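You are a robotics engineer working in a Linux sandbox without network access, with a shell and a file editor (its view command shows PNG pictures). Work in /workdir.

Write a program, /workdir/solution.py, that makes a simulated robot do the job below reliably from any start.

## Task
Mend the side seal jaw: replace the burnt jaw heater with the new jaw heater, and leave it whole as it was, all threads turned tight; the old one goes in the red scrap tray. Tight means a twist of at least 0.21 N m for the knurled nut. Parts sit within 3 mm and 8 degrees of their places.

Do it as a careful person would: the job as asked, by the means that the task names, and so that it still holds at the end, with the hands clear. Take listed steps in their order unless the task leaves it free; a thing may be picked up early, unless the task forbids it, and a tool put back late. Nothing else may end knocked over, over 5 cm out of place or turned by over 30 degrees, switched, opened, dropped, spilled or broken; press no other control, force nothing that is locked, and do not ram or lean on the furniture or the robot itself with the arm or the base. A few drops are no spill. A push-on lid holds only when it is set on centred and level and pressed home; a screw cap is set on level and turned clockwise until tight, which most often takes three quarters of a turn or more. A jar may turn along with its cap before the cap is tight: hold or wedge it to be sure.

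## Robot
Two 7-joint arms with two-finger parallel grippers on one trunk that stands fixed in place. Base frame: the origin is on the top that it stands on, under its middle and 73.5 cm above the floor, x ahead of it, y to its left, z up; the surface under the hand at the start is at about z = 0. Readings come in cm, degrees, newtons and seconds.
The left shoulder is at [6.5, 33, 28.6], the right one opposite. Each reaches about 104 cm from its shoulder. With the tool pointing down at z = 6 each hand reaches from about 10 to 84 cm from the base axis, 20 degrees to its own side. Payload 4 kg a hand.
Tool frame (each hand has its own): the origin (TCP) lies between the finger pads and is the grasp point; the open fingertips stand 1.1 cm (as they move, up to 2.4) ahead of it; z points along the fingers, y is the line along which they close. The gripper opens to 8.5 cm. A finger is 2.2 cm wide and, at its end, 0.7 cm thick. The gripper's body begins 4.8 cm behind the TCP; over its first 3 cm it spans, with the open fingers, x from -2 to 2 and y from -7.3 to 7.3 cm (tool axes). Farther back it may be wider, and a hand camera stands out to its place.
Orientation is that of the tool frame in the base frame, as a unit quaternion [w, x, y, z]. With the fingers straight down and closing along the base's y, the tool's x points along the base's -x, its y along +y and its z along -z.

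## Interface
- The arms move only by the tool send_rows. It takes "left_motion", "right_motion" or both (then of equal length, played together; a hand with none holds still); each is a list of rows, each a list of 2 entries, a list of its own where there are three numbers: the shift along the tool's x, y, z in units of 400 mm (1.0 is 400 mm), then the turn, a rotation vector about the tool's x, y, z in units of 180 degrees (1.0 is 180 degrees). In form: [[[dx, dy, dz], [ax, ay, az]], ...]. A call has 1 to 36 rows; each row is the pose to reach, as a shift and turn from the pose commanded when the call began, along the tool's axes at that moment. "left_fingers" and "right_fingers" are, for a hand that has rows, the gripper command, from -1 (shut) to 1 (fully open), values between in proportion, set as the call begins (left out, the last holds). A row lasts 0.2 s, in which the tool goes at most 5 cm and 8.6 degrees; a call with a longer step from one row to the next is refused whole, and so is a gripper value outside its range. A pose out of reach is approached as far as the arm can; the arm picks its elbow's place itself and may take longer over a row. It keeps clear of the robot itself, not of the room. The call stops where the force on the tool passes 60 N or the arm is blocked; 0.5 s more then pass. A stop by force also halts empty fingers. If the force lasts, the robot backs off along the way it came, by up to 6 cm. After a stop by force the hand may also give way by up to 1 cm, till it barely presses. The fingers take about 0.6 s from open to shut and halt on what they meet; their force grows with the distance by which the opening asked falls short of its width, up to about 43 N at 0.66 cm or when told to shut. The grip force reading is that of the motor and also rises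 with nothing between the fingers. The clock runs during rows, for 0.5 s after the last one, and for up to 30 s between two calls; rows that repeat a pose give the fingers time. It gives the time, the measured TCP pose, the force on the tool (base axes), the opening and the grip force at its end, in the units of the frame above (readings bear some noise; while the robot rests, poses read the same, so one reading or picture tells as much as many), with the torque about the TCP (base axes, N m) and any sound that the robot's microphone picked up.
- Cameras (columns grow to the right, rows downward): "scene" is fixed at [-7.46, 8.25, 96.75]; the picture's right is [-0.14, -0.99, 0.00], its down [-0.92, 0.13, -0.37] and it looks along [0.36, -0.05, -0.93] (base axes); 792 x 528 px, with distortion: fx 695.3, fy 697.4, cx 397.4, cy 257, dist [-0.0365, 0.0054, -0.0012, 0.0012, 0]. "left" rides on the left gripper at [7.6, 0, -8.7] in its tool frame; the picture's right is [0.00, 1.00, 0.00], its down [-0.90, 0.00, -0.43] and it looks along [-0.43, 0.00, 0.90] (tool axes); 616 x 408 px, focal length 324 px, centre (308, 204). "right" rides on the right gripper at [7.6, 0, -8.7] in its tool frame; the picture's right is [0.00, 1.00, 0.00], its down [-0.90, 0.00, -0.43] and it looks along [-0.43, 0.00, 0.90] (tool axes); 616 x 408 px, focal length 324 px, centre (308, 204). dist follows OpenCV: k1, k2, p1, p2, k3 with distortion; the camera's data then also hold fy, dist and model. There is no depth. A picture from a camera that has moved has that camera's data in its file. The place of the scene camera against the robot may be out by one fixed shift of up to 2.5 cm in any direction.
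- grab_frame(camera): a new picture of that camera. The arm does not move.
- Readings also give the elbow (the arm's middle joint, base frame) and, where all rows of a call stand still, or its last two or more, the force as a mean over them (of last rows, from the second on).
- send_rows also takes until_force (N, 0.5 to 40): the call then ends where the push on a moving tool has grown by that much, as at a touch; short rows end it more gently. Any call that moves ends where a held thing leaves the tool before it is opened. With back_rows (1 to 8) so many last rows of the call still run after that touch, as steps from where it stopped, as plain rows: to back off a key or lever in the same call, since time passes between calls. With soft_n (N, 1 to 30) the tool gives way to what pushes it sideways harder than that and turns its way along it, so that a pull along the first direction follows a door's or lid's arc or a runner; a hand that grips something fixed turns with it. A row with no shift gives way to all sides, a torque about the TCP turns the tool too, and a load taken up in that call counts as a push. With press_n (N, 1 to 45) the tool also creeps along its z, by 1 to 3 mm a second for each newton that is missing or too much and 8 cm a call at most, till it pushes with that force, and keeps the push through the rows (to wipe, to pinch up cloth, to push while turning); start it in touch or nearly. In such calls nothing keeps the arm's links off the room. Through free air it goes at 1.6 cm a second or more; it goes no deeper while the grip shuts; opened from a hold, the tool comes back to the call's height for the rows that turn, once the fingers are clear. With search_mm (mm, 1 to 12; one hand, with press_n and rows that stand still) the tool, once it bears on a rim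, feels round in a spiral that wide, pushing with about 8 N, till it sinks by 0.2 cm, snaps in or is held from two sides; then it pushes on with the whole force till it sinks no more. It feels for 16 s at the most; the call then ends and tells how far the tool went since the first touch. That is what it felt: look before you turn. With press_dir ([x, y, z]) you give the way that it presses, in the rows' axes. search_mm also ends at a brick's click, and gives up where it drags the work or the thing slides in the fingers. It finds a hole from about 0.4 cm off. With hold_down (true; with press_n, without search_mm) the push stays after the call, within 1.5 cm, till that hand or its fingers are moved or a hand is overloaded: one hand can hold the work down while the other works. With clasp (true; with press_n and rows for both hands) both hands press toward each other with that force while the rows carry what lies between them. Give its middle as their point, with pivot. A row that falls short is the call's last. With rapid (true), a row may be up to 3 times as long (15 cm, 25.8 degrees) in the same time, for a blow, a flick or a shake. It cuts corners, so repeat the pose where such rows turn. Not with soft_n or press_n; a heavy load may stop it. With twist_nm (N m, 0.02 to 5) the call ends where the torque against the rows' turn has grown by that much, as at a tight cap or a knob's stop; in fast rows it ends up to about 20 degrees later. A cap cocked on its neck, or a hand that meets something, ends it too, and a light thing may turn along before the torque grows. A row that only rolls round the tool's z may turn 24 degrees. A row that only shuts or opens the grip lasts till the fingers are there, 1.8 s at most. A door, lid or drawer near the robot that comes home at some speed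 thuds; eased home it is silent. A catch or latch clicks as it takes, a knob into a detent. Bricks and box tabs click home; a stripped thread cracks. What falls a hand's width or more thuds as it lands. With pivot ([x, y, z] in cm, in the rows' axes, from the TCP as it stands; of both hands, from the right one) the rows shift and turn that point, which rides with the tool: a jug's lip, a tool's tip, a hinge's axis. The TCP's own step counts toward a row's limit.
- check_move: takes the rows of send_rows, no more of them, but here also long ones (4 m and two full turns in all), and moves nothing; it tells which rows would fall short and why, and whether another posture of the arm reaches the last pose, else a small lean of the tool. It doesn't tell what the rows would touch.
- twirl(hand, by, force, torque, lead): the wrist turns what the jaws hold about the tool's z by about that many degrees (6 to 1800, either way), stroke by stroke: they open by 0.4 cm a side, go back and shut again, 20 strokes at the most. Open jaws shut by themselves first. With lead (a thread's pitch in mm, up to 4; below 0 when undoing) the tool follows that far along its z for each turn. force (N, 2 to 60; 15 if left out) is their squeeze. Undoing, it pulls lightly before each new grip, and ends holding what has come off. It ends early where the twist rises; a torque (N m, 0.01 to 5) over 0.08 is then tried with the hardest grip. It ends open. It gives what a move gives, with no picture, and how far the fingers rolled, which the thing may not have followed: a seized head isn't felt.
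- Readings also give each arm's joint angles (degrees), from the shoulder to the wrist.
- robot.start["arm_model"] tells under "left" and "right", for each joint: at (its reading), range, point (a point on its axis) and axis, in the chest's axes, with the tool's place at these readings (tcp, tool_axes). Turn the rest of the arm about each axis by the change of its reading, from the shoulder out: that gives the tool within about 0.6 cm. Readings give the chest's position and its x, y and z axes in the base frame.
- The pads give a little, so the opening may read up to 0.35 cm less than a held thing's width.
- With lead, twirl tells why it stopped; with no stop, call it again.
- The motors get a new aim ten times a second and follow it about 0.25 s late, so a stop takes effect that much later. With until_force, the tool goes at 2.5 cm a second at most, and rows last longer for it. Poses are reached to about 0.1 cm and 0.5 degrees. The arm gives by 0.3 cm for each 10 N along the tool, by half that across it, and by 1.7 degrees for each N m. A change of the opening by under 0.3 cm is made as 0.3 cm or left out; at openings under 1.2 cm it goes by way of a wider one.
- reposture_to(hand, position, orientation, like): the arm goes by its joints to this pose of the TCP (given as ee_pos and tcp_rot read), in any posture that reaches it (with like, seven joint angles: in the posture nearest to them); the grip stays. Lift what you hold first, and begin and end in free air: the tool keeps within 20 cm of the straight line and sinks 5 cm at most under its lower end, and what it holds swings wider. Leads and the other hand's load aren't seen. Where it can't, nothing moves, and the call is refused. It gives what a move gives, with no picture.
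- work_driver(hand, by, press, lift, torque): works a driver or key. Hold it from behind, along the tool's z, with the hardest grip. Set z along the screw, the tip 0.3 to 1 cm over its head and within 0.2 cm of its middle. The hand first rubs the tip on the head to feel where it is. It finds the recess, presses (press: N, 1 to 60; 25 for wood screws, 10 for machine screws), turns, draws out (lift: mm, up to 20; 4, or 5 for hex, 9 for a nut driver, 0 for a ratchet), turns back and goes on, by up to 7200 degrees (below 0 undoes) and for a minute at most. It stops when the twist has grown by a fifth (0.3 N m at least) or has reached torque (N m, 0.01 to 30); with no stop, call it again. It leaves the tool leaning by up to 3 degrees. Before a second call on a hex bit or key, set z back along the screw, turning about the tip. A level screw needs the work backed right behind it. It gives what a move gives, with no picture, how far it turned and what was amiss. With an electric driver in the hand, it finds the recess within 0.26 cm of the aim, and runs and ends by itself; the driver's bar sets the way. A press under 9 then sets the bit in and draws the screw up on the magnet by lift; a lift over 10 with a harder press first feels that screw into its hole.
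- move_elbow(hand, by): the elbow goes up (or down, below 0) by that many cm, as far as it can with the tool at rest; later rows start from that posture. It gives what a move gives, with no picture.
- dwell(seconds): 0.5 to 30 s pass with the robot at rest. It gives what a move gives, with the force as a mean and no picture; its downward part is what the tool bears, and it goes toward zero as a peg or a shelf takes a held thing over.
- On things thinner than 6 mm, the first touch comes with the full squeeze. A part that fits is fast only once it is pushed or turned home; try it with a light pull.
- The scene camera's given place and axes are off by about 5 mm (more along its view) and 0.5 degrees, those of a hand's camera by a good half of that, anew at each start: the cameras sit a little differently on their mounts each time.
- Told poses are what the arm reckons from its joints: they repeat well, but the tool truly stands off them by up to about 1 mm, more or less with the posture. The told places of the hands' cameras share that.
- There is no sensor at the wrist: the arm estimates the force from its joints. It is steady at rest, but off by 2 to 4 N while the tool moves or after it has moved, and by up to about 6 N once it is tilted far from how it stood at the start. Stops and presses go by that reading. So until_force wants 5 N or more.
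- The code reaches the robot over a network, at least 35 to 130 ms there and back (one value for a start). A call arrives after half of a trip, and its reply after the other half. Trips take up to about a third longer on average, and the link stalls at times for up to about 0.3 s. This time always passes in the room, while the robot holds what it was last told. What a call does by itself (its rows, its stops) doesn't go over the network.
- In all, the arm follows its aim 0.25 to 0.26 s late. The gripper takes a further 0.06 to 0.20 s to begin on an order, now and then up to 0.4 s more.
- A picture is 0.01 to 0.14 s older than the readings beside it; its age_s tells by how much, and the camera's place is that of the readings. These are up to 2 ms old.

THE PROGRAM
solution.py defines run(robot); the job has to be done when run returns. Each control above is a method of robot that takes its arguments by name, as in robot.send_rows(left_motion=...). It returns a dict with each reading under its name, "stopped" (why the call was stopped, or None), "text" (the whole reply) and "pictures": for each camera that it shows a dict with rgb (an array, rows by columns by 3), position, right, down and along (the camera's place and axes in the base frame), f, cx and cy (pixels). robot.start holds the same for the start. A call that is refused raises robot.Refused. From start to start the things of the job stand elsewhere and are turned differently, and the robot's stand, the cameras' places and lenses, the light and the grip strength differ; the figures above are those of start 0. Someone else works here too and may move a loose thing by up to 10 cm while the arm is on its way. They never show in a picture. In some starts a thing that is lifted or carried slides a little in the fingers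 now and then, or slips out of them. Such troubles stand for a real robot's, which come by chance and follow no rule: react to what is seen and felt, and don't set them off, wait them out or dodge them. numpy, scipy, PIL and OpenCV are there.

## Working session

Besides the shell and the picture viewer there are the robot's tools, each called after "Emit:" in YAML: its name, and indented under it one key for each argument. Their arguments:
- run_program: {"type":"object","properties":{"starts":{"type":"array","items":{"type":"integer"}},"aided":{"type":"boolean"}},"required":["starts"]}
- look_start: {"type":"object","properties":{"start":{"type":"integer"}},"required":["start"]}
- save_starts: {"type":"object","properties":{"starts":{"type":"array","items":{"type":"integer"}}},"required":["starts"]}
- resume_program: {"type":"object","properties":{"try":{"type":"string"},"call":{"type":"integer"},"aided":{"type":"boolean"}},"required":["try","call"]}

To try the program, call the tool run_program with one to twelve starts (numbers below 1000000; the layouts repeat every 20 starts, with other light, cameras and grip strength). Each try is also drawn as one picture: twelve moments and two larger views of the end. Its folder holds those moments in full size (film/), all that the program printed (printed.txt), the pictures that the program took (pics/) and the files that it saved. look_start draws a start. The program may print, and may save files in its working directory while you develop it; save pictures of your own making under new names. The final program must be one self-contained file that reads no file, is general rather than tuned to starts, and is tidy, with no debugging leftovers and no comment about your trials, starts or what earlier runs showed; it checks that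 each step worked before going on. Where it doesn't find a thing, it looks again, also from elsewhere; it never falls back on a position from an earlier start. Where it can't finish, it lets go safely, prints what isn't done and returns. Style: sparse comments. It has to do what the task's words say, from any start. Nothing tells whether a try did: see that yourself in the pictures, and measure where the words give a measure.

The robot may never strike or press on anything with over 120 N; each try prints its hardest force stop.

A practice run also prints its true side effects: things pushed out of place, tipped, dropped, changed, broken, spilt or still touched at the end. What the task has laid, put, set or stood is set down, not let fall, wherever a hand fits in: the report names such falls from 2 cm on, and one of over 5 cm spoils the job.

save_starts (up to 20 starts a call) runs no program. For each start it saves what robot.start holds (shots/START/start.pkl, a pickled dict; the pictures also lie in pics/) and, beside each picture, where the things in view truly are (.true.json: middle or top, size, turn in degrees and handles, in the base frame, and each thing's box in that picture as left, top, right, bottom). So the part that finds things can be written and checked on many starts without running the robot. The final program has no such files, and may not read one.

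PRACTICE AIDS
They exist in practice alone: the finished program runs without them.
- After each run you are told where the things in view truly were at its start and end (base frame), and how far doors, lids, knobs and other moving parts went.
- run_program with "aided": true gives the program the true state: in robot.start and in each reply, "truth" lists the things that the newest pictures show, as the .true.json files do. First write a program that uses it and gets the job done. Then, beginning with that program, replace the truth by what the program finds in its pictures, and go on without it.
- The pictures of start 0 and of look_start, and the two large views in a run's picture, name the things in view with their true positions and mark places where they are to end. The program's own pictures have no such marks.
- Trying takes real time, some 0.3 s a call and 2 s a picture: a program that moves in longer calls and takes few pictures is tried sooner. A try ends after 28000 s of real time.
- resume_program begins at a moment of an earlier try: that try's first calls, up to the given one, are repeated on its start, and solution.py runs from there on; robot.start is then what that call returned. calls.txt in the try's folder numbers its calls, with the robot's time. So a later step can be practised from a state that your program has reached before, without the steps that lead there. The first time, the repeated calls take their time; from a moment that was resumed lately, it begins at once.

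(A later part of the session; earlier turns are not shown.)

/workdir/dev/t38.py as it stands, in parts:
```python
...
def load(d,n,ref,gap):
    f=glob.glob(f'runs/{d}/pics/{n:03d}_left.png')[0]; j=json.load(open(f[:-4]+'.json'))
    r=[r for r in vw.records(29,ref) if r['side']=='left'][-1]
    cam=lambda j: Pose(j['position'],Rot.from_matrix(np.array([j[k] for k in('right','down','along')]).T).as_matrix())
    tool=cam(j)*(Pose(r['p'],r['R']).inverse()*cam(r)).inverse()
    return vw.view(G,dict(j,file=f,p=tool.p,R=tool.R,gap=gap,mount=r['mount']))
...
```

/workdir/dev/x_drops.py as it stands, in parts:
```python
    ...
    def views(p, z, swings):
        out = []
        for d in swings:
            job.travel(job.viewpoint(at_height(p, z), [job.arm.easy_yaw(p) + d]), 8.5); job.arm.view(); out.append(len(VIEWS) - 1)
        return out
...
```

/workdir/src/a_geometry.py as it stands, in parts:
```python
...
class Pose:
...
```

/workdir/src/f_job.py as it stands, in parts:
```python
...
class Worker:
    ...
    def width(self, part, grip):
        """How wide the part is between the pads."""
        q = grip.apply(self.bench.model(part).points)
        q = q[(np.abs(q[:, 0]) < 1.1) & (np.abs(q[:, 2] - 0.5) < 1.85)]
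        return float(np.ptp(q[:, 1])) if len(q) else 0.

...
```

```bash
cd /workdir && grep -n -B8 "did not close" runs/036_start132/log.txt | cut -c1-200 | head -80; echo; grep -v "send_rows\|grab_frame" runs/037_start137/log.txt | cut -c1-180 | head -50
```

```text
33-  303 t632.1 send_rows l n3 [39.38, 14.83, 17.38] yp[67.0, 0.0] g7.11 F[2.0, 1.4, -1.1] J[52, 20, 30, 111, -13, 52, 99]   
34-  304 t633.9 send_rows l n6 [39.38, 14.85, 7.35] yp[66.0, 0.0] g7.11 F[0.3, 1.9, 0.1] J[46, 32, 24, 118, -22, 34, 107]   
35-  305 t636.1 send_rows l n8 [39.31, 14.78, 3.78] yp[67.0, -0.0] g7.11 F[0.0, 0.6, -0.6] J[43, 36, 20, 119, -25, 29, 109] until_force   
36-  306 t636.1 grab_frame l n [39.31, 14.78, 3.78] yp[67.0, -0.0] g7.11 F[0.0, 0.6, -0.6] J[43, 36, 20, 119, -25, 29, 109]   view 9
37-shows heat guard 0.75 heat guard [37.93, 11.51, 2.06] u [-0.32, 0.14, 0.94] score 0.76 sup 0.75 err [0.03, -0.09, -0.04] tilt 21 dyaw 0.5
38-  307 t638.2 send_rows l n1 [39.27, 14.76, 3.9] yp[67.0, -0.0] g4.76 F[-0.9, 0.6, 1.7] J[43, 36, 20, 120, -25, 28, 110]   
39-  308 t639.3 send_rows l n1 [39.28, 14.76, 3.78] yp[67.0, -0.0] g7.11 F[-0.1, 0.9, -0.8] J[43, 36, 20, 120, -25, 28, 110]   
40-  309 t640.7 send_rows l n4 [39.27, 14.76, 7.8] yp[67.0, -0.0] g7.11 F[0.0, 1.3, -0.4] J[45, 31, 23, 118, -21, 35, 106]   
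41:OOPS the fingers did not close on the heat guard call 309
--
46-    ~~~~~~~~~^^^^^^
47-  File "solution.py", line 1383, in take
48-    self.improve(part, part is not self.burnt)
49-    ~~~~~~~~~~~~^^^^^^^^^^^^^^^^^^^^^^^^^^^^^^
50-  File "solution.py", line 1208, in improve
51-    self.close_on(part)
52-    ~~~~~~~~~~~~~^^^^^^
53-  File "solution.py", line 1152, in close_on
54:    raise Failed(f'the fingers did not close on the {part.name}')
55:<run_path>.Failed: the fingers did not close on the heat guard
--
88-  334 t687.2 send_rows l n28 [39.42, 14.81, 15.76] yp[66.0, 0.0] g7.11 F[0.6, 1.9, -0.4] J[45, 21, 21, 113, -10, 48, 95]   
89-  335 t688.8 send_rows l n5 [39.33, 14.76, 7.18] yp[67.0, -0.0] g7.11 F[0.7, 1.6, -0.3] J[40, 31, 16, 118, -15, 33, 100]   
90-  336 t690.7 send_rows l n7 [39.5, 14.78, 3.81] yp[67.0, 0.0] g7.11 F[0.1, 2.1, 0.7] J[39, 36, 15, 119, -18, 27, 103] until_force   
91-  337 t690.7 grab_frame l n [39.5, 14.78, 3.81] yp[67.0, 0.0] g7.11 F[0.1, 2.1, 0.7] J[39, 36, 15, 119, -18, 27, 103]   view 19
92-shows heat guard 0.96 heat guard [37.98, 11.54, 2.01] u [-0.32, 0.14, 0.94] score 0.90 sup 0.96 err [0.08, -0.06, -0.09] tilt 21 dyaw 0.5
93-  338 t692.4 send_rows l n1 [39.41, 14.75, 3.88] yp[66.0, 0.0] g4.73 F[0.6, 2.6, 3.2] J[39, 35, 14, 120, -18, 27, 103]   
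94-  339 t693.5 send_rows l n1 [39.42, 14.75, 3.78] yp[66.0, 0.0] g7.11 F[0.9, 1.6, 0.4] J[39, 35, 14, 120, -18, 27, 103]   
95-  340 t694.9 send_rows l n4 [39.42, 14.8, 7.81] yp[66.0, 0.0] g7.11 F[0.3, 1.0, -0.3] J[41, 30, 17, 118, -15, 34, 100]   
96:OOPS the fingers did not close on the heat guard call 340
--
101-    ~~~~~~~~~^^^^^^
102-  File "solution.py", line 1383, in take
103-    self.improve(part, part is not self.burnt)
104-    ~~~~~~~~~~~~^^^^^^^^^^^^^^^^^^^^^^^^^^^^^^
105-  File "solution.py", line 1208, in improve
106-    self.close_on(part)
107-    ~~~~~~~~~~~~~^^^^^^
108-  File "solution.py", line 1152, in close_on
109:    raise Failed(f'the fingers did not close on the {part.name}')
110:<run_path>.Failed: the fingers did not close on the heat guard
--
144-  366 t736.8 send_rows l n2 [39.5, 14.81, 17.42] yp[-114.0, -0.0] g7.11 F[1.1, 0.4, -1.1] J[67, 25, 54, 111, -25, 56, -68]   
145-  367 t738.5 send_rows l n6 [39.52, 14.61, 7.23] yp[-114.0, 0.0] g7.11 F[0.5, 1.2, -0.6] J[58, 36, 42, 118, -38, 40, -57]   
146-  368 t740.4 send_rows l n7 [39.54, 14.72, 3.74] yp[-114.0, 0.0] g7.11 F[0.5, 1.4, 0.7] J[55, 40, 39, 120, -44, 36, -52] until_force   
147-  369 t740.4 grab_frame l n [39.54, 14.72, 3.74] yp[-114.0, 0.0] g7.11 F[0.5, 1.4, 0.7] J[55, 40, 39, 120, -44, 36, -52]   view 29
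148-shows heat guard 0.84 heat guard [38.12, 11.52, 2.0] u [-0.32, 0.14, 0.94] score 0.79 sup 0.84 err [0.12, 0.02, -0.1] tilt 21 dyaw 0.0
149-  370 t742.3 send_rows l n1 [39.58, 14.7, 3.86] yp[-114.0, 0.0] g4.76 F[-0.6, 1.5, 2.5] J[55, 40, 39, 120, -44, 35, -52]   
150-  371 t743.2 send_rows l n1 [39.57, 14.7, 3.75] yp[-114.0, -0.0] g7.17 F[0.0, 1.9, -0.1] J[56, 40, 39, 120, -44, 35, -52]   
151-  372 t744.6 send_rows l n4 [39.6, 14.73, 7.83] yp[-114.0, -0.0] g7.17 F[0.4, 0.8, -0.8] J[59, 35, 44, 118, -38, 41, -57]   
152:OOPS the fingers did not close on the heat guard call 372
--
157-    ~~~~~~~~~^^^^^^
158-  File "solution.py", line 1383, in take
159-    self.improve(part, part is not self.burnt)
160-    ~~~~~~~~~~~~^^^^^^^^^^^^^^^^^^^^^^^^^^^^^^
161-  File "solution.py", line 1208, in improve
162-    self.close_on(part)
163-    ~~~~~~~~~~~~~^^^^^^
164-  File "solution.py", line 1152, in close_on
165:    raise Failed(f'the fingers did not close on the {part.name}')
166:<run_path>.Failed: the fingers did not close on the heat guard
--
199-  397 t791.9 send_rows l n29 [39.68, 14.54, 17.43] yp[-114.0, -0.0] g7.11 F[1.6, 0.6, 0.0] J[74, 30, 65, 111, -32, 60, -60]   
200-  398 t793.8 send_rows l n6 [39.6, 14.63, 7.23] yp[-115.0, 0.0] g7.11 F[1.1, 0.9, -0.9] J[65, 40, 53, 118, -46, 46, -48]   
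201-  399 t795.7 send_rows l n7 [39.64, 14.6, 3.84] yp[-114.0, 0.0] g7.11 F[0.6, 1.6, -0.3] J[62, 43, 48, 120, -52, 41, -44] until_force   
202-  400 t795.7 grab_frame l n [39.64, 14.6, 3.84] yp[-114.0, 0.0] g7.11 F[0.6, 1.6, -0.3] J[62, 43, 48, 120, -52, 41, -44]   view 39
203-shows heat guard 0.82 heat guard [38.23, 11.46, 2.03] u [-0.32, 0.14, 0.94] score 0.76 sup 0.82 err [0.13, 0.06, -0.07] tilt 21 dyaw 0.7
204-  401 t797.6 send_rows l n1 [39.65, 14.56, 3.93] yp[-114.0, 0.0] g4.73 F[0.0, 2.1, 2.5] J[62, 43, 48, 120, -52, 40, -44]   
205-  402 t798.8 send_rows l n1 [39.64, 14.54, 3.83] yp[-114.0, -0.0] g7.11 F[0.1, 2.3, -1.0] J[62, 43, 48, 120, -52, 41, -45]   
206-  403 t800.1 send_rows l n4 [39.65, 14.56, 7.85] yp[-114.0, -0.0] g7.11 F[0.9, 1.0, -2.5] J[65, 39, 54, 118, -45, 46, -50]   
207:OOPS the fingers did not close on the heat guard call 403
--
212-    ~~~~~~~~~^^^^^^
213-  File "solution.py", line 1383, in take
214-    self.improve(part, part is not self.burnt)
215-    ~~~~~~~~~~~~^^^^^^^^^^^^^^^^^^^^^^^^^^^^^^
216-  File "solution.py", line 1208, in improve
217-    self.close_on(part)
218-    ~~~~~~~~~~~~~^^^^^^

STEP fit the first nut call 243 t 534.7
candidate first nut [30.43, 12.96, 2.75] u [0.89, -0.46, 0.0] score 0.41 sup 0.56 err [9.13, 3.66, 1.95] tilt 0 BIG
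examine first nut [30.68, 14.31, 2.75] u [-0.9, 0.44, -0.0] score 0.44 sup 0.54 err [9.38, 5.01, 1.95] tilt 0 BIG
leaning first nut [30.53, 14.03, 3.44] u [-0.9, 0.44, -0.07] score 0.52 sup 0.50 err [9.23, 4.73, 2.64] tilt 0 BIG
seen 31 True first nut [30.68, 14.31, 2.75] u [-0.9, 0.44, -0.0] score 0.44  err [9.38, 5.01, 1.95] tilt 0 BIG
sight first nut [40.2, 12.16, 2.75] u [-0.98, 0.18, -0.0] score 0.04 sup 0.05 err [18.9, 2.86, 1.95] tilt 0 BIG
examine first nut [30.72, 14.4, 2.75] u [-0.91, 0.42, -0.0] score 0.40 sup 0.50 err [9.42, 5.1, 1.95] tilt 0 BIG
leaning first nut [30.57, 14.11, 3.52] u [-0.89, 0.45, -0.06] score 0.53 sup 0.71 err [9.27, 4.81, 2.72] tilt 0 BIG
seen 35 True first nut [30.57, 14.11, 3.52] u [-0.89, 0.45, -0.06] score 0.53  err [9.27, 4.81, 2.72] tilt 0 BIG
candidate first nut [31.84, 15.1, 2.21] u [0.0, 0.0, 1.0] score 0.22 sup 0.35 err [10.54, 5.8, 1.41] tilt 0 BIG
examine first nut [29.09, 12.25, 2.75] u [-0.89, 0.46, 0.0] score 0.36 sup 0.09 err [7.79, 2.95, 1.95] tilt 0 BIG
leaning first nut [28.7, 11.32, 1.02] u [-0.91, 0.39, -0.1] score 0.42 sup 0.43 err [7.4, 2.02, 0.22] tilt 0 BIG
seen 21 True first nut [29.09, 12.25, 2.75] u [-0.89, 0.46, 0.0] score 0.36  err [7.79, 2.95, 1.95] tilt 0 BIG
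sight jaw [33.38, 11.5, -0.0] u [-0.0, -0.0, 1.0] score 0.75 sup 0.76 err [0.08, 0.1, 0.0] tilt 0 dyaw 0.8
calibrate jaw [33.34, 11.34, -0.0] u [-0.0, -0.0, 1.0] score 0.82 sup 0.89 err [0.04, -0.06, 0.0] tilt 0 dyaw 0.8
candidate first nut [28.17, 5.64, 2.21] u [-0.0, 0.0, 1.0] score 0.23 sup 0.12 err [6.87, -3.66, 1.41] tilt 0 BIG
examine first nut [28.38, 5.08, 2.75] u [0.44, 0.9, 0.0] score 0.21 sup 0.13 err [7.08, -4.22, 1.95] tilt 0 BIG
leaning first nut [27.73, 5.21, 2.38] u [0.42, 0.89, 0.19] score 0.23 sup 0.39 err [6.43, -4.09, 1.58] tilt 0 BIG
seen 22 True first nut [28.38, 5.08, 2.75] u [0.44, 0.9, 0.0] score 0.21  err [7.08, -4.22, 1.95] tilt 0 BIG
candidate first nut [51.84, 0.04, 1.35] u [-1.0, 0.04, 0.0] score 0.36 sup 0.55 err [30.54, -9.26, 0.55] tilt 0 BIG
examine first nut [52.2, 1.84, 1.35] u [-1.0, 0.07, 0.0] score 0.42 sup 0.59 err [30.9, -7.46, 0.55] tilt 0 BIG
leaning first nut [52.48, 1.59, 1.59] u [-0.99, 0.04, 0.12] score 0.47 sup 0.69 err [31.18, -7.71, 0.79] tilt 0 BIG
seen 21 True first nut [52.2, 1.84, 1.35] u [-1.0, 0.07, 0.0] score 0.42  err [30.9, -7.46, 0.55] tilt 0 BIG
candidate first nut [52.82, -21.65, 1.35] u [-0.19, -0.98, -0.0] score 0.38 sup 0.19 err [31.52, -30.95, 0.55] tilt 0 BIG
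examine first nut [52.85, -21.78, 1.35] u [-0.11, -0.99, 0.0] score 0.32 sup 0.40 err [31.55, -31.08, 0.55] tilt 0 BIG
leaning first nut [53.11, -21.82, 0.73] u [-0.03, -1.0, 0.01] score 0.39 sup 0.33 err [31.81, -31.12, -0.07] tilt 0 BIG
seen 37 True first nut [52.85, -21.78, 1.35] u [-0.11, -0.99, 0.0] score 0.32  err [31.55, -31.08, 0.55] tilt 0 BIG
candidate first nut [40.4, -25.83, 1.35] u [-1.0, -0.08, -0.0] score 0.48 sup 0.73 err [19.1, -35.13, 0.55] tilt 0 BIG
examine first nut [41.02, -21.87, 0.81] u [0.0, 0.0, 1.0] score 0.19 sup 0.00 err [19.72, -31.17, 0.01] tilt 0 BIG
leaning first nut [40.63, -21.43, 0.52] u [0.27, -0.08, 0.96] score 0.42 sup 0.00 err [19.33, -30.73, -0.28] tilt 0 BIG
seen 1 False first nut [40.63, -21.43, 0.52] u [0.27, -0.08, 0.96] score 0.42  err [19.33, -30.73, -0.28] tilt 0 BIG
OOPS the first nut is nowhere to be seen call 424
  File "solution.py", line 1534, in persist
    return step()
  File "solution.py", line 1470, in install
    self.take(part)
    ~~~~~~~~~^^^^^^
  File "solution.py", line 1375, in take
    self.find(part)
    ~~~~~~~~~^^^^^^
  File "solution.py", line 1035, in find
    self.search(part)
    ~~~~~~~~~~~^^^^^^
  File "solution.py", line 1065, in search
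    raise Failed(f'the {thing.name} is nowhere to be seen')
<run_path>.Failed: the first nut is nowhere to be seen

candidate first nut [28.87, 11.66, 2.75] u [1.0, -0.01, 0.0] score 0.22 sup 0.11 err [7.57, 2.36, 1.95] tilt 0 BIG
examine first nut [30.56, 14.26, 2.75] u [-0.9, 0.44, -0.0] score 0.38 sup 0.58 err [9.26, 4.96, 1.95] tilt 0 BIG
leaning first nut [30.9, 14.72, 0.62] u [-0.89, 0.44, -0.12] score 0.39 sup 0.42 err [9.6, 5.42, -0.18] tilt 0 BIG
```

```bash
cd /workdir && ls runs/036_start132 | head -20; sed -n 1,40p runs/036_start132/log.txt | cut -c1-200; grep -n -A14 "def close_on" solution.py; grep -n "GUARD" -A4 src/b_shapes.py | head -30
```

```text
calls.txt
film
film.png
log.txt
pics
printed.txt
solution.py
state_278.pkl
state_309.pkl
state_340.pkl
state_372.pkl
state_403.pkl
state_440.pkl
state_507.pkl
state_564.pkl
views.json
STEP fit the heat guard call 278 t 591.7
  279 t592.9 send_rows l n3 [38.67, 11.48, 23.98] yp[-113.0, -0.0] g8.51 F[0.8, 1.8, -1.0] J[84, 28, 74, 103, -28, 70, -69]   
  280 t592.9 grab_frame l n [38.67, 11.48, 23.98] yp[-113.0, -0.0] g8.51 F[0.8, 1.8, -1.0] J[84, 28, 74, 103, -28, 70, -69]   view 0
  281 t596.6 send_rows l n15 [38.82, 11.53, 23.95] yp[-213.0, 0.0] g8.51 F[-0.1, 0.3, -0.2] J[68, 19, 46, 102, -14, 65, 16]   
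  282 t596.6 grab_frame l n [38.82, 11.53, 23.95] yp[-213.0, 0.0] g8.51 F[-0.1, 0.3, -0.2] J[68, 19, 46, 102, -14, 65, 16]   view 1
  283 t600.2 send_rows l n15 [38.69, 11.51, 24.01] yp[46.0, -0.0] g8.51 F[1.6, 2.2, 0.1] J[53, 16, 25, 102, -8, 64, 109]   
  284 t600.2 grab_frame l n [38.69, 11.51, 24.01] yp[46.0, -0.0] g8.51 F[1.6, 2.2, 0.1] J[53, 16, 25, 102, -8, 64, 109]   view 2
candidate heat guard [37.66, 11.75, 1.4] u [-0.0, 0.0, 1.0] score 0.53 sup 0.77 err [-0.24, 0.15, -0.7] tilt 21 dyaw 0.7 BIG
  285 t604.1 send_rows l n3 [37.61, 11.78, 17.35] yp[47.0, -0.0] g8.51 F[0.3, 1.6, -0.5] J[53, 20, 25, 111, -11, 51, 111]   
  286 t605.1 send_rows l n2 [37.75, 11.65, 15.27] yp[46.0, -0.0] g8.51 F[-0.2, 1.0, 0.7] J[52, 22, 24, 112, -12, 48, 113]   
  287 t605.1 grab_frame l n [37.75, 11.65, 15.27] yp[46.0, -0.0] g8.51 F[-0.2, 1.0, 0.7] J[52, 22, 24, 112, -12, 48, 113]   view 3
  288 t605.9 send_rows l n1 [37.71, 11.68, 17.44] yp[46.0, -0.0] g8.51 F[0.7, 0.3, -1.8] J[52, 20, 24, 110, -10, 52, 111]   
  289 t609.5 send_rows l n15 [37.65, 11.7, 13.3] yp[-214.0, 0.0] g8.51 F[0.1, 1.6, 0.3] J[68, 29, 48, 115, -28, 49, 29]   
  290 t609.5 grab_frame l n [37.65, 11.7, 13.3] yp[-214.0, 0.0] g8.51 F[0.1, 1.6, 0.3] J[68, 29, 48, 115, -28, 49, 29]   view 4
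  291 t612.9 send_rows l n14 [37.76, 11.76, 17.45] yp[-114.0, 0.0] g8.51 F[1.4, 0.8, -0.7] J[85, 38, 79, 112, -41, 66, -55]   
  292 t613.7 send_rows l n1 [37.54, 11.78, 16.87] yp[-114.0, -0.0] g8.51 F[2.0, 2.0, -0.9] J[85, 38, 78, 112, -42, 66, -55]   
  293 t613.7 grab_frame l n [37.54, 11.78, 16.87] yp[-114.0, -0.0] g8.51 F[2.0, 2.0, -0.9] J[85, 38, 78, 112, -42, 66, -55]   view 5
examine heat guard [37.67, 11.74, 1.4] u [-0.0, 0.0, 1.0] score 0.56 sup 0.57 err [-0.23, 0.14, -0.7] tilt 21 dyaw 0.7 BIG
leaning heat guard [37.95, 11.59, 2.02] u [-0.32, 0.14, 0.94] score 0.85 sup 0.88 err [0.05, -0.01, -0.08] tilt 21 dyaw 0.6
seen 113 True heat guard [37.95, 11.59, 2.02] u [-0.32, 0.14, 0.94] score 0.85  err [0.05, -0.01, -0.08] tilt 21 dyaw 0.6
  294 t617.9 send_rows l n1 [38.02, 11.61, 16.93] yp[-114.0, 0.0] g8.51 F[1.0, 1.9, -1.1] J[84, 38, 78, 112, -42, 66, -55]   
  295 t617.9 grab_frame l n [38.02, 11.61, 16.93] yp[-114.0, 0.0] g8.51 F[1.0, 1.9, -1.1] J[84, 38, 78, 112, -42, 66, -55]   view 6
  296 t618.7 send_rows l n1 [38.0, 11.64, 17.4] yp[-114.0, 0.0] g8.51 F[1.6, 0.9, -2.0] J[84, 38, 79, 112, -41, 66, -55]   
  297 t622.2 send_rows l n15 [37.9, 11.52, 14.01] yp[-214.0, 0.0] g8.51 F[2.2, 2.2, 0.2] J[68, 28, 48, 113, -27, 50, 28]   
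  298 t622.2 grab_frame l n [37.9, 11.52, 14.01] yp[-214.0, 0.0] g8.51 F[2.2, 2.2, 0.2] J[68, 28, 48, 113, -27, 50, 28]   view 7
  299 t625.7 send_rows l n14 [37.98, 11.67, 17.44] yp[46.0, 0.0] g8.51 F[1.8, 2.0, 0.8] J[52, 20, 24, 111, -10, 51, 111]   
  300 t626.4 send_rows l n1 [37.93, 11.6, 16.89] yp[46.0, -0.0] g8.51 F[1.9, 1.4, -0.2] J[52, 21, 24, 111, -11, 50, 112]   
  301 t626.4 grab_frame l n [37.93, 11.6, 16.89] yp[46.0, -0.0] g8.51 F[1.9, 1.4, -0.2] J[52, 21, 24, 111, -11, 50, 112]   view 8
examine heat guard [37.95, 11.6, 2.02] u [-0.32, 0.14, 0.94] score 0.86 sup 0.91 err [0.05, -0.0, -0.08] tilt 21 dyaw 0.5
leaning heat guard [37.95, 11.6, 2.06] u [-0.32, 0.14, 0.94] score 0.87 sup 0.93 err [0.05, -0.0, -0.04] tilt 21 dyaw 0.5
seen 107 True heat guard [37.95, 11.6, 2.06] u [-0.32, 0.14, 0.94] score 0.87  err [0.05, -0.0, -0.04] tilt 21 dyaw 0.5
  302 t630.8 send_rows l n1 [37.92, 11.53, 17.38] yp[46.0, -0.0] g8.51 F[1.4, 1.6, -1.3] J[52, 20, 24, 110, -10, 52, 111]   
  303 t632.1 send_rows l n3 [39.38, 14.83, 17.38] yp[67.0, 0.0] g7.11 F[2.0, 1.4, -1.1] J[52, 20, 30, 111, -13, 52, 99]   
  304 t633.9 send_rows l n6 [39.38, 14.85, 7.35] yp[66.0, 0.0] g7.11 F[0.3, 1.9, 0.1] J[46, 32, 24, 118, -22, 34, 107]   
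  305 t636.1 send_rows l n8 [39.31, 14.78, 3.78] yp[67.0, -0.0] g7.11 F[0.0, 0.6, -0.6] J[43, 36, 20, 119, -25, 29, 109] until_force   
  306 t636.1 grab_frame l n [39.31, 14.78, 3.78] yp[67.0, -0.0] g7.11 F[0.0, 0.6, -0.6] J[43, 36, 20, 119, -25, 29, 109]   view 9
shows heat guard 0.75 heat guard [37.93, 11.51, 2.06] u [-0.32, 0.14, 0.94] score 0.76 sup 0.75 err [0.03, -0.09, -0.04] tilt 21 dyaw 0.5
  307 t638.2 send_rows l n1 [39.27, 14.76, 3.9] yp[67.0, -0.0] g4.76 F[-0.9, 0.6, 1.7] J[43, 36, 20, 120, -25, 28, 110]   
  308 t639.3 send_rows l n1 [39.28, 14.76, 3.78] yp[67.0, -0.0] g7.11 F[-0.1, 0.9, -0.8] J[43, 36, 20, 120, -25, 28, 110]   
  309 t640.7 send_rows l n4 [39.27, 14.76, 7.8] yp[67.0, -0.0] g7.11 F[0.0, 1.3, -0.4] J[45, 31, 23, 118, -21, 35, 106]   
1137:    def close_on(self, part):
1138-        """Grips a part. The fingers turn it square to themselves, though one that leans may stay as it is."""
1139-        opening, grips = self.arm.gap, []
1140-        self.arm.fingers(0)
1141-        loose = self.arm.pose.inverse() * part.pose
1142-        for across in sorted((loose.R[:, k] for k in range(3) if k != part.axis), key=lambda v: -abs(v[1])):
1143-            square = Rot.align_vectors([[0, np.sign(across[1]) or 1, 0]], [across])[0].as_matrix()
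1144-            grips += [Pose(loose.p * [1, 0, 1], square @ loose.R)] * bool(abs(across[1]) > 0.35 or not grips)
1145-        for grip in grips + [Pose(loose.p * [1, 0, 1], loose.R)] * (not part.level):
1146-            if abs(self.arm.gap - self.width(part, grip) + 0.05) < 0.45 < self.arm.gap:
1147-                part.base, part.seat, part.grip, part.steady, part.tries = self.arm, grip, grip, part.level, 0
1148-                return
1149-        self.arm.fingers(max(opening, self.arm.gap + 1))
1150-        self.check(self.arm.follow([self.arm.pose.raised(4)], 1.2))
1151-        self.lose(part)
39:GUARD = (block(12.4, 4.2, 1.14, 1.4, 'yellow') + holes(0.8, 1.14, 1.4, (STUD, -STUD))
40-         + block(12.4, 0.26, -1.4, 1.14, 'yellow', y=1.97) + block(12.4, 0.26, -1.4, 1.14, 'yellow', y=-1.97))
41-JAW = (block(15.86, 9.8, 0, 1.2, 'white') + block(11.2, 3.55, 1.2, 9, 'yellow') + rod(1.17, 9, 10.88, 'green')
42-       + [prism for x in (STUD, -STUD) for prism in rod(1.37, 9, 10.95, 'steel', x) + rod(0.54, 10.95, 14.3, 'steel', x)])
43-JAW_SOLID = block(16, 10, 0, 1.4) + JAW[1:]
```

```bash
cd /workdir && cat src/d_robot.py src/z_debug.py; cat build.py
```

```text
# ---------------------------------------------------------------- the robot

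class Link:
    """Passes calls on to the robot, keeps the newest readings and limits how long the job may go on."""

    def __init__(self, robot):
        self.robot, self.state, self.calls = robot, dict(robot.start), 0
        self.max_clock, self.max_calls = self.state['clock'] + 3000., 2500

    def call(self, name, **args):
        self.calls += 1
        if self.calls > self.max_calls or self.state['clock'] > self.max_clock:
            raise GiveUp('it is taking too long')
        try:
            reply = getattr(self.robot, name)(**args)
        except self.robot.Refused as why:
            raise Failed(f'refused: {why}') from None
        self.state.update(reply)
        trace(self, name, args, reply)  #dbg
        return reply


class Arm:
    UPPER, FORE, WRIST = 42.08, 31.43, 30.95

    def __init__(self, link, side):
        self.link, self.side, self.mount, self.used, self.missed = link, side, Pose(), False, []
        self.sign = 1 if side == 'left' else -1
        self.shoulder = np.array([6., 33. * self.sign, 28.6])

    def reading(self, name):
        return self.link.state[f'{self.side}_{name}']

    @property
    def pose(self):
        return Pose(self.reading('ee_pos'), Rot.from_quat(np.roll(self.reading('tcp_rot'), -1)).as_matrix())

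    @property
    def gap(self):
        return self.reading('finger_gap')

    @property
    def wound_up(self):
        """Whether joints have wandered toward their limits, or the wrist has bent over backward."""
        q = np.array(self.reading('joint angles'))
        return np.abs(q[[0, 2, 4]]).max() > 130 or q[5] < -30

    def posture(self, tool):
        """Joint angles with the elbow up, and the distance from shoulder to wrist."""
        w = tool.p - self.WRIST * tool.R[:, 2] - self.shoulder
        d = np.linalg.norm(w)
        q4 = np.arccos(np.clip((d * d - self.UPPER ** 2 - self.FORE ** 2) / (2 * self.UPPER * self.FORE), -1, 1))
        q2 = np.arccos(w[2] / d) - np.arctan2(self.FORE * np.sin(q4), self.UPPER + self.FORE * np.cos(q4))
        q1, q2, q4 = bearing(w), np.degrees(q2), np.degrees(q4)
        M = (turn('z', q1) @ turn('y', q2 + q4)).T @ tool.R @ np.diag([-1., -1., 1.])
        q5, q6, q7 = bearing(M[:, 2]), np.degrees(np.arccos(np.clip(M[2, 2], -1, 1))), bearing([-M[2, 0], M[2, 1]])
        return np.array([-self.sign * q1, q2, 0., q4, self.sign * q5, q6, self.sign * q7]), d

    def margin(self, tool):
        """How far a pose lies inside the arm's reach, off the other arm and off poses that it has fallen short of, roughly in cm."""
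        q, d = self.posture(tool)
        reach = min(d - 24.8, 73. - d, (112 - q[5]) / 4, (q[5] - 4) / 2, (165 - abs(q[6])) / 6, (130 - abs(q[4])) / 6)
        camera = apart(tool.p + 10.2 * tool.R[:, 0] - 10 * tool.R[:, 2], self.shoulder * [1, -1, 1]) - 8
        return min(reach, camera, *(np.linalg.norm(tool.p - pose.p) / 5 + tool.angle_to(pose) / 10 - 1 for pose in self.missed))

    def elbow(self, tool):
        q = self.posture(tool)[0]
        return self.shoulder + turn('z', -self.sign * q[0]) @ turn('y', q[1]) @ (self.UPPER * UP)

    def forearm(self, tool):
        """Points under the forearm, in the tool frame."""
        line = np.linspace(tool.p - self.WRIST * tool.R[:, 2], self.elbow(tool), 8)
        return tool.inverse().apply(np.vstack(line[:, None] + disc([0, 0], 4.5, 4.5) - 5 * UP))

    def easy_yaw(self, p):
        """The yaw at which the last joint is in mid range."""
        return bearing(p - self.shoulder) + 180

    def ease(self, p):
        return self.margin(down(p, self.easy_yaw(p)))

    def stations(self):
        """High places from which the arm sees its side of the bench."""
        return [at_height(self.shoulder + radius * heading(self.sign * angle), 36) for radius, angle in ((42, -25), (56, -25), (56, 10), (42, 25))]

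    def view(self):
        picture = self.link.call('grab_frame', camera=self.side)['pictures'][self.side]
        return View(picture, self.pose, self.gap, self.mount)

    def send(self, rows, gap=None, **options):
        """Plays rows of shifts and turns; returns why it stopped, if it did."""
        rows = [[[float(v) / 40 for v in shift], [float(v) / 180 for v in twist]] for shift, twist in rows]
        if gap is not None:
            options[f'{self.side}_fingers'] = float(np.clip(gap / 4.25 - 1, -1, 1))
        return self.link.call('send_rows', **{f'{self.side}_motion': rows}, **options)['stopped']

    def follow(self, poses, step=3., gap=None, **options):
        """Goes through the poses along straight lines."""
        rows = []
        for a, b in zip([self.pose] + poses, poses):
            twist = Rot.from_matrix(a.R.T @ b.R).as_rotvec()
            n = int(max(np.linalg.norm(b.p - a.p) / step, a.angle_to(b) / 7.8)) + 1
            rows += [a.nudged(np.r_[a.R.T @ (b.p - a.p), twist] * t) for t in np.arange(1, n + 1) / n]
        for k in range(0, len(rows), 36):
            steps = [self.pose.inverse() * row for row in rows[k:k + 36]]
            stop = self.send([(s.p, Rot.from_matrix(s.R).as_rotvec(degrees=True)) for s in steps], gap, **options)
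            if stop:
                return stop
        return None

    def route(self, goal):
        """Poses from here to the goal that keep off the shoulder and the trunk and turn the way that the last joint allows."""
        ends = (self.pose, goal)
        (yaw0, pitch0), (yaw1, pitch1) = map(yaw_pitch, ends)
        a, b = wrap(yaw0 - self.easy_yaw(ends[0].p)), wrap(yaw1 - self.easy_yaw(goal.p))
        swing = abs(wrap(self.easy_yaw(goal.p) - self.easy_yaw(ends[0].p)))
        n = int(max(apart(goal.p, ends[0].p) / 2.8, np.hypot(abs(b - a) + swing, pitch1 - pitch0) / 7.5)) + 1
        poses = []
        for t in np.arange(n + 1) / n:
            p = ends[0].p + (goal.p - ends[0].p) * t
            for centre, radius in ((self.shoulder, 28), (0, 17)):
                p = kept_off(p, centre, min(radius, *(apart(end.p, centre) for end in ends)))
            poses.append(down(p, self.easy_yaw(p) + a + (b - a) * t, pitch0 + (pitch1 - pitch0) * t))
        return poses

    def repose(self, tool):
        self.link.call('reposture_to', hand=self.side, position=[float(v) for v in tool.p],
                       orientation=[float(v) for v in np.roll(Rot.from_matrix(tool.R).as_quat(), 1)],
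                       like=[float(v) for v in self.posture(tool)[0]])

    def lift_elbow(self):
        """Not with the wrist nearly straight, where it could bend over backward."""
        sag = float(self.elbow(self.pose)[2] - self.reading('elbow')[2])
        if sag > 4 and self.reading('joint angles')[5] > 30:
            with contextlib.suppress(Failed):
                self.link.call('move_elbow', hand=self.side, by=sag)

    def fingers(self, gap):
        return self.send([STILL], gap)

    def roll(self, deg, sink=0., gap=None):
        """Turns about the tool's axis, clockwise seen from above; the fingers move first."""
        n = int(abs(deg) / 23.5) + 1
        return self.send([STILL] + [([0, 0, sink * t], [0, 0, deg * t]) for t in np.arange(1, n + 1) / n], gap)




import base64, pickle, traceback, time, zlib
LOG = None; TRUTH = {}; JOB = []; RESUME = None; INJECT = []; COUNT = {}
NAMES = {'jaw': 'side seal jaw', 'first nut': 'knurled nut', 'second nut': 'knurled nut', 'burnt heater': 'burnt jaw heater', 'new heater': 'jaw heater', 'sound heater': 'jaw heater'}
def log(*a):
    global LOG
    if LOG is None: LOG = open('log.txt', 'w')
    print(*a, file=LOG, flush=True)
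def trace(link, name, args, reply):
    if reply.get('truth') is not None and name == 'grab_frame': TRUTH['now'] = reply['truth']
    if not JOB: return
    arm = JOB[0].arm
    if name == 'grab_frame':
        pic = reply['pictures'][args['camera']]; a = [a for a in JOB[0].arms if a.side == args['camera']][0]
        VIEWS.append(dict(call=link.calls, side=a.side, p=a.pose.p.tolist(), R=a.pose.R.tolist(), gap=a.gap, truth=reply.get('truth'), mount=[a.mount.p.tolist(), a.mount.R.tolist()], step=COUNT.get('step'),
                          **{k: np.array(v).tolist() for k, v in pic.items() if k != 'rgb'}))
        import json; json.dump(VIEWS, open('views.json', 'w'))
    rows = args.get(arm.side + '_motion')
    for line in (reply.get('text') or '').splitlines():
        if 'out of reach' in line: log('SHORT', link.calls, line[-130:])
    if rows and len(rows) == 8 and not reply['stopped'] and abs(rows[-1][1][2]) > 0.7: return
    log(f"  {link.calls} t{link.state['clock']} {name} {arm.side[0]} n{len(rows) if rows else ''} {arm.pose.p.tolist()} yp{np.round(yaw_pitch(arm.pose)).tolist()} g{arm.gap} F{arm.reading('ft_force')} J{np.round(arm.reading('joint angles')).astype(int).tolist()}",
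        *[k for k in ('until_force', 'search_mm') if k in args], (reply.get('stopped') or '')[:150], reply.get('heard') or '', f'view {len(VIEWS) - 1}' if name == 'grab_frame' else '')
VIEWS = []
def note(tag, thing, pose, score=0., view=None, model=None):
    if pose is None: return log(tag, thing.name, None)
    c = [t for t in TRUTH.get('now') or [] if t['name'] == NAMES.get(thing.name, thing.name) and 'centre' in t]; e = ''
    if c:
        t = min(c, key=lambda t: np.linalg.norm(t['centre'] - pose.p)); d = pose.p - t['centre']
        if not isinstance(thing, Part): d[2] = 0
        e = f"err {np.round(d, 2).tolist()} tilt {t['tilt']}" + ('' if thing.round else f" dyaw {wrap(bearing(pose.R[:, 0]) - t['yaw'], 180):.1f}") + (' BIG' if np.linalg.norm(d) > 0.3 else '')
    log(tag, thing.name, np.round(pose.p, 2).tolist(), f'u {np.round(pose.R[:, 2], 2).tolist()} score {score:.2f}', f'sup {view.support(model, pose):.2f}' if view else '', e)
def dump(job, name):
    link = job.link; models = job.bench.models; cells = job.bench.cells; job.link = None; job.bench.models = {}; job.bench.cells = None
    for a in job.arms: a.link = None
    open(name, 'wb').write(zlib.compress(pickle.dumps(freeze(job))))
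    job.link, job.bench.models, job.bench.cells = link, models, cells
    for a in job.arms: a.link = link
def pk(p): return None if p is None else (p.p.tolist(), p.R.tolist())
def freeze(job):
    T = {t.name: dict(base=t.base and getattr(t.base, 'name', None) or t.base and t.base.side, seat=pk(t.seat), level=t.level, lost=t.lost, home=pk(getattr(t, 'home', None)), engaged=getattr(t, 'engaged', 0), dark=t.shape[0][3] == 'dark') for t in job.bench.things}
    return dict(things=T, used=[a.side for a in job.arms if a.used], arms=[(a.side, pk(a.mount)) for a in job.arms], arm=job.arm.side, bare=job.bench.bare.tobytes(), covered=job.bench.covered.tobytes(), step=COUNT.get('step'))
def thaw(job, s):
    by = {a.side: a for a in job.arms}; by.update({t.name: t for t in job.bench.things})
    job.arms = [by[side] for side, _ in s['arms']]; job.arm = by[s['arm']]
    for side, m in s['arms']: by[side].mount = Pose(*m); by[side].used = side in s.get('used', [s['arms'][0][0]])
    for n, d in s['things'].items():
        t = by[n]; t.base = by.get(d['base']); t.seat = t.grip = Pose(*d['seat']); t.level, t.lost = d['level'], d['lost']
        if d['home']: t.home, t.engaged = Pose(*d['home']), d['engaged']
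        if d['dark']: t.shape = heater_shape('dark', 'dark')
    for k in ('bare', 'covered'): setattr(job.bench, k, np.frombuffer(s[k], np.uint8).reshape(Bench.SIZE).copy())
def oops(job, why):
    log('OOPS', why, 'call', job.link.calls); log(''.join(traceback.format_exc().splitlines(True)[-14:])); job.jaw.seat and dump(job, f'state_{job.link.calls}.pkl')
def mark(job, todo):
    COUNT['step'] = todo[0][0]; log('STEP', todo[0][0], 'call', job.link.calls, 't', job.link.state['clock'])
    if job.jaw.seat: dump(job, f'state_{job.link.calls}.pkl')
def begin(job, todo):
    JOB.append(job); job.link.max_clock = job.link.state['clock'] + MAX_CLOCK
    if RESUME:
        s = pickle.loads(zlib.decompress(base64.b64decode(RESUME))); thaw(job, s); job.link.calls = RESUME_CALL
        todo = todo[[n for n, _ in todo].index(s['step']):]
    if 'experiment' in globals(): return experiment(job, todo)
    return todo[:STEPS]
MAX_CLOCK, STEPS = 1700, 99
CARRY = dict(part=None, left=None, count={}); PLAN = {}
_send = Arm.send
def send(arm, rows, gap=None, **options):
    '''Practice only: opens the fingers after a planned length of the nth carry of a part.'''
    part = JOB[0].held if JOB else None
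    if part is not CARRY['part']:
        CARRY['part'], CARRY['left'] = part, None
        if part:
            n = CARRY['count'][part.name] = CARRY['count'].get(part.name, 0) + 1; CARRY['left'] = PLAN.get((part.name, n))
    if part and CARRY['left'] is not None and not options and gap is None:
        P = np.array([[0, 0, 0]] + [r[0] for r in rows], float); way = np.cumsum(np.linalg.norm(np.diff(P, axis=0), axis=1))
        if way[-1] >= CARRY['left']:
            k = int(np.searchsorted(way, CARRY['left'])); CARRY['left'] = None
            stop = _send(arm, rows[:k + 1])
            if stop: return stop
            log('INJECT', part.name, np.round(part.pose.p, 1).tolist()); _send(arm, [STILL] * 2, arm.gap + 0.6); _send(arm, [STILL], 0)
            return 'the held thing left the tool (injected)'
        CARRY['left'] -= way[-1]
    return _send(arm, rows, gap, **options)
Arm.send = send
def seeded(job): return np.random.default_rng(int(abs(sum(job.link.state['left_ee_pos']) * 1e3 + sum(job.link.state['right_ee_pos']) * 1e5 + job.link.robot.start['pictures']['left']['rgb'].sum())))

"""build.py final | dev [state.pkl] [extra.py] [NAME=value ...]"""
import sys, glob, base64, re
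src = ''.join(open(f).read() for f in sorted(glob.glob('/workdir/src/[a-y]_*.py')))
if sys.argv[1] == 'final':
    src = ''.join(l for l in src.splitlines(True) if not l.rstrip().endswith('#dbg'))
else:
    src += open('/workdir/src/z_debug.py').read()
    for a in sys.argv[2:]:
        if a.endswith('.pkl'): src += f"RESUME = '{base64.b64encode(open(a, 'rb').read()).decode()}'\nRESUME_CALL = {re.findall(r'state_([0-9]+)', a)[0]}\n"
        elif a.endswith('.py'): src += open(a).read()
        else: src += a + '\n'
compile(src, 'solution.py', 'exec'); open('/workdir/solution.py', 'w').write(src); print(len(src.splitlines()), 'lines')
```

```bash
cd /workdir && python3 - <<'E'
import re
s=open('src/f_job.py').read()
old="""        for grip in grips + [Pose(loose.p * [1, 0, 1], loose.R)] * (not part.level):
            if abs(self.arm.gap - self.width(part, grip) + 0.05) < 0.45 < self.arm.gap:
"""
new="""        for grip, tolerance in [(grip, 0.45) for grip in grips] + [(Pose(loose.p * [1, 0, 1], loose.R), 0.9)] * (not part.level):
            if abs(self.arm.gap - self.width(part, grip) + 0.05) < tolerance < self.arm.gap:
"""
assert old in s
open('src/f_job.py','w').write(s.replace(old,new))
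E
python3 - <<'E'
import json,numpy as np
V=json.load(open('/workdir/runs/037_start137/views.json'))
p=np.array([52.6,69.8,1.1])
for i,v in enumerate(V[:70]):
    d=p-np.array(v['position']); z=d@np.array(v['along'])
    u=v['cx']+v['f']*d@np.array(v['right'])/z; w=v['cy']+v['f']*d@np.array(v['down'])/z
    if z>0 and 0<u<616 and 0<w<408: print(i,v['side'],np.round(v['p']),round(u),round(w),round(z))
E
ls runs/037_start137 | head
```

```text
16 left [44. 15. 36.] 430 372 64
22 left [57.  9. 36.] 504 363 63
38 left [52.  0. 30.] 583 402 58
41 left [44. 51. 36.] 459 19 38
43 left [44. 51. 36.] 222 223 50
51 left [61. 43. 36.] 100 141 44
52 left [61. 43. 36.] 358 279 54
calls.txt
film
film.png
log.txt
pics
printed.txt
solution.py
state_1025.pkl
state_243.pkl
state_424.pkl
```

```bash
cd /workdir && python3 dev/vw.py 037 137 41,43,51,52 1 2; grep -n "view 43\|view 52" -A6 runs/037_start137/log.txt | cut -c1-170 | head -30
```

```text
153:  373 t787.3 grab_frame l n [44.06, 50.79, 36.0] yp[-255.0, -0.0] g8.51 F[0.3, 0.3, 0.0] J[-16, 15, 13, 80, -4, 86, 104]   view 43
154-  374 t792.1 send_rows l n17 [32.07, 54.78, 35.98] yp[-140.0, 0.0] g8.51 F[1.1, 0.2, -0.2] J[-14, 3, 28, 94, -2, 83, 2]   
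155-  375 t797.2 send_rows r n22 [42.93, -24.76, 25.89] yp[-68.0, 0.0] g8.51 F[0.1, -2.1, 1.3] J[-9, 15, -28, 101, 8, 66, 92]   
156-  376 t798.0 send_rows r n1 [42.75, -24.58, 25.97] yp[-67.0, -0.0] g8.51 F[1.0, -0.7, 0.5] J[-10, 14, -28, 101, 7, 66, 92]   
157-  377 t798.0 grab_frame r n [42.75, -24.58, 25.97] yp[-67.0, -0.0] g8.51 F[1.0, -0.7, 0.5] J[-10, 14, -28, 101, 7, 66, 92]   view 44
158-  378 t801.8 send_rows r n15 [42.84, -24.7, 26.06] yp[-167.0, -0.0] g8.51 F[1.5, -0.3, 1.5] J[3, 13, -11, 101, 3, 66, -2]   
159-  379 t801.8 grab_frame r n [42.84, -24.7, 26.06] yp[-167.0, -0.0] g8.51 F[1.5, -0.3, 1.5] J[3, 13, -11, 101, 3, 66, -2]   view 45
--
185:  401 t847.3 grab_frame l n [61.16, 42.72, 35.99] yp[-270.0, 0.0] g8.51 F[-0.4, 0.9, 0.2] J[-14, 37, -9, 46, 5, 98, 97]   view 52
186-  402 t853.0 send_rows l n22 [32.09, 54.82, 35.96] yp[-140.0, -0.0] g8.51 F[1.3, -0.5, 0.7] J[-25, 3, 17, 94, -1, 83, 2]   
187-  403 t857.5 send_rows r n19 [61.08, -42.56, 35.85] yp[70.0, -0.0] g8.51 F[-0.4, -0.8, 1.1] J[-9, 36, 2, 46, -1, 98, -99]   
188-  404 t858.3 send_rows r n1 [61.12, -42.79, 35.99] yp[70.0, 0.0] g8.51 F[-1.0, -0.5, 1.1] J[-9, 36, 2, 46, -2, 98, -99]   
189-  405 t858.3 grab_frame r n [61.12, -42.79, 35.99] yp[70.0, 0.0] g8.51 F[-1.0, -0.5, 1.1] J[-9, 36, 2, 46, -2, 98, -99]   view 53
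190-  406 t862.1 send_rows r n15 [61.14, -42.7, 36.07] yp[-190.0, -0.0] g8.51 F[0.9, -1.3, 1.9] J[-17, 37, -18, 45, 11, 98, -6]   
191-  407 t862.1 grab_frame r n [61.14, -42.7, 36.07] yp[-190.0, -0.0] g8.51 F[0.9, -1.3, 1.9] J[-17, 37, -18, 45, 11, 98, -6]   view 54
```

View /tmp/m.png

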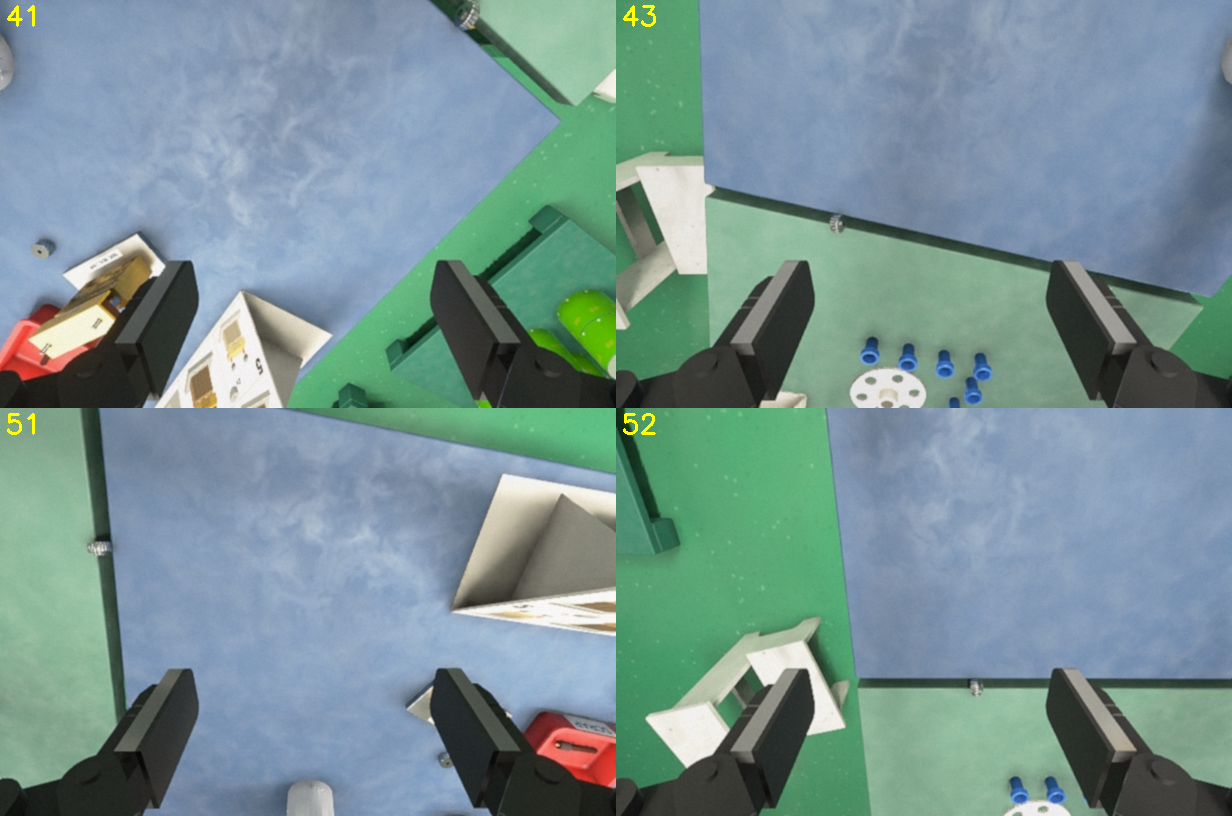

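```bash
cd /workdir && python3 build.py dev runs/034_start132/state_278.pkl STEPS=1
```

```text
1646 lines
```

Emit:
resume_program:
  try: "034_start132"
  call: 278
  aided: true

```text
start 132: the program ran to its end; ended at 706 s after 61 calls; force stops 0; side effects: none; picture: runs/038_start132/film.png
truly, at the start (base frame, cm): side seal jaw middle [42.2, 4.0, 7.2], turned -106.0 degrees; jaw heater middle [40.2, -14.6, 5.0], turned -68.0 degrees; jaw heater middle [41.6, 2.0, 7.2], turned -106.0 degrees; heat probe middle [42.2, 4.0, 7.9], turned -106.0 degrees; terminal bar middle [42.2, 4.0, 11.8], turned -106.0 degrees; heat guard middle [42.2, 4.0, 11.5], turned -106.0 degrees; knurled nut middle [43.5, 8.4, 13.7], turned -106.0 degrees; knurled nut middle [40.9, -0.4, 13.7], turned -106.0 degrees; burnt jaw heater middle [42.8, 6.0, 7.2], turned -106.0 degrees; heater holder middle [42.7, -20.8, 1.7], turned -68.0 degrees; leaflet middle [60.5, 9.6, 13.3], turned -90.0 degrees; scrap tray middle [22.7, -6.9, 2.5], turned 47.0 degrees
truly, at the end (base frame, cm): side seal jaw middle [42.1, 4.0, 7.2], turned -106.0 degrees; jaw heater middle [42.7, 5.9, 7.2], turned -120.0 degrees; jaw heater middle [41.6, 1.9, 7.2], turned -106.0 degrees; heat probe middle [42.2, 4.0, 7.9], turned -106.0 degrees; terminal bar middle [42.2, 3.9, 11.8], turned -106.0 degrees; heat guard middle [42.2, 4.0, 11.6], turned -107.0 degrees; knurled nut middle [41.2, 18.3, 0.8], turned -178.0 degrees; knurled nut middle [32.3, 7.5, 0.8], turned -44.0 degrees; leaflet middle [60.5, 9.6, 13.3], turned -90.0 degrees; scrap tray middle [22.7, -6.9, 2.5], turned 47.0 degrees; heater holder middle [42.7, -20.8, 1.7], turned -68.0 degrees
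The heater is replaced and both nuts are tight.
```

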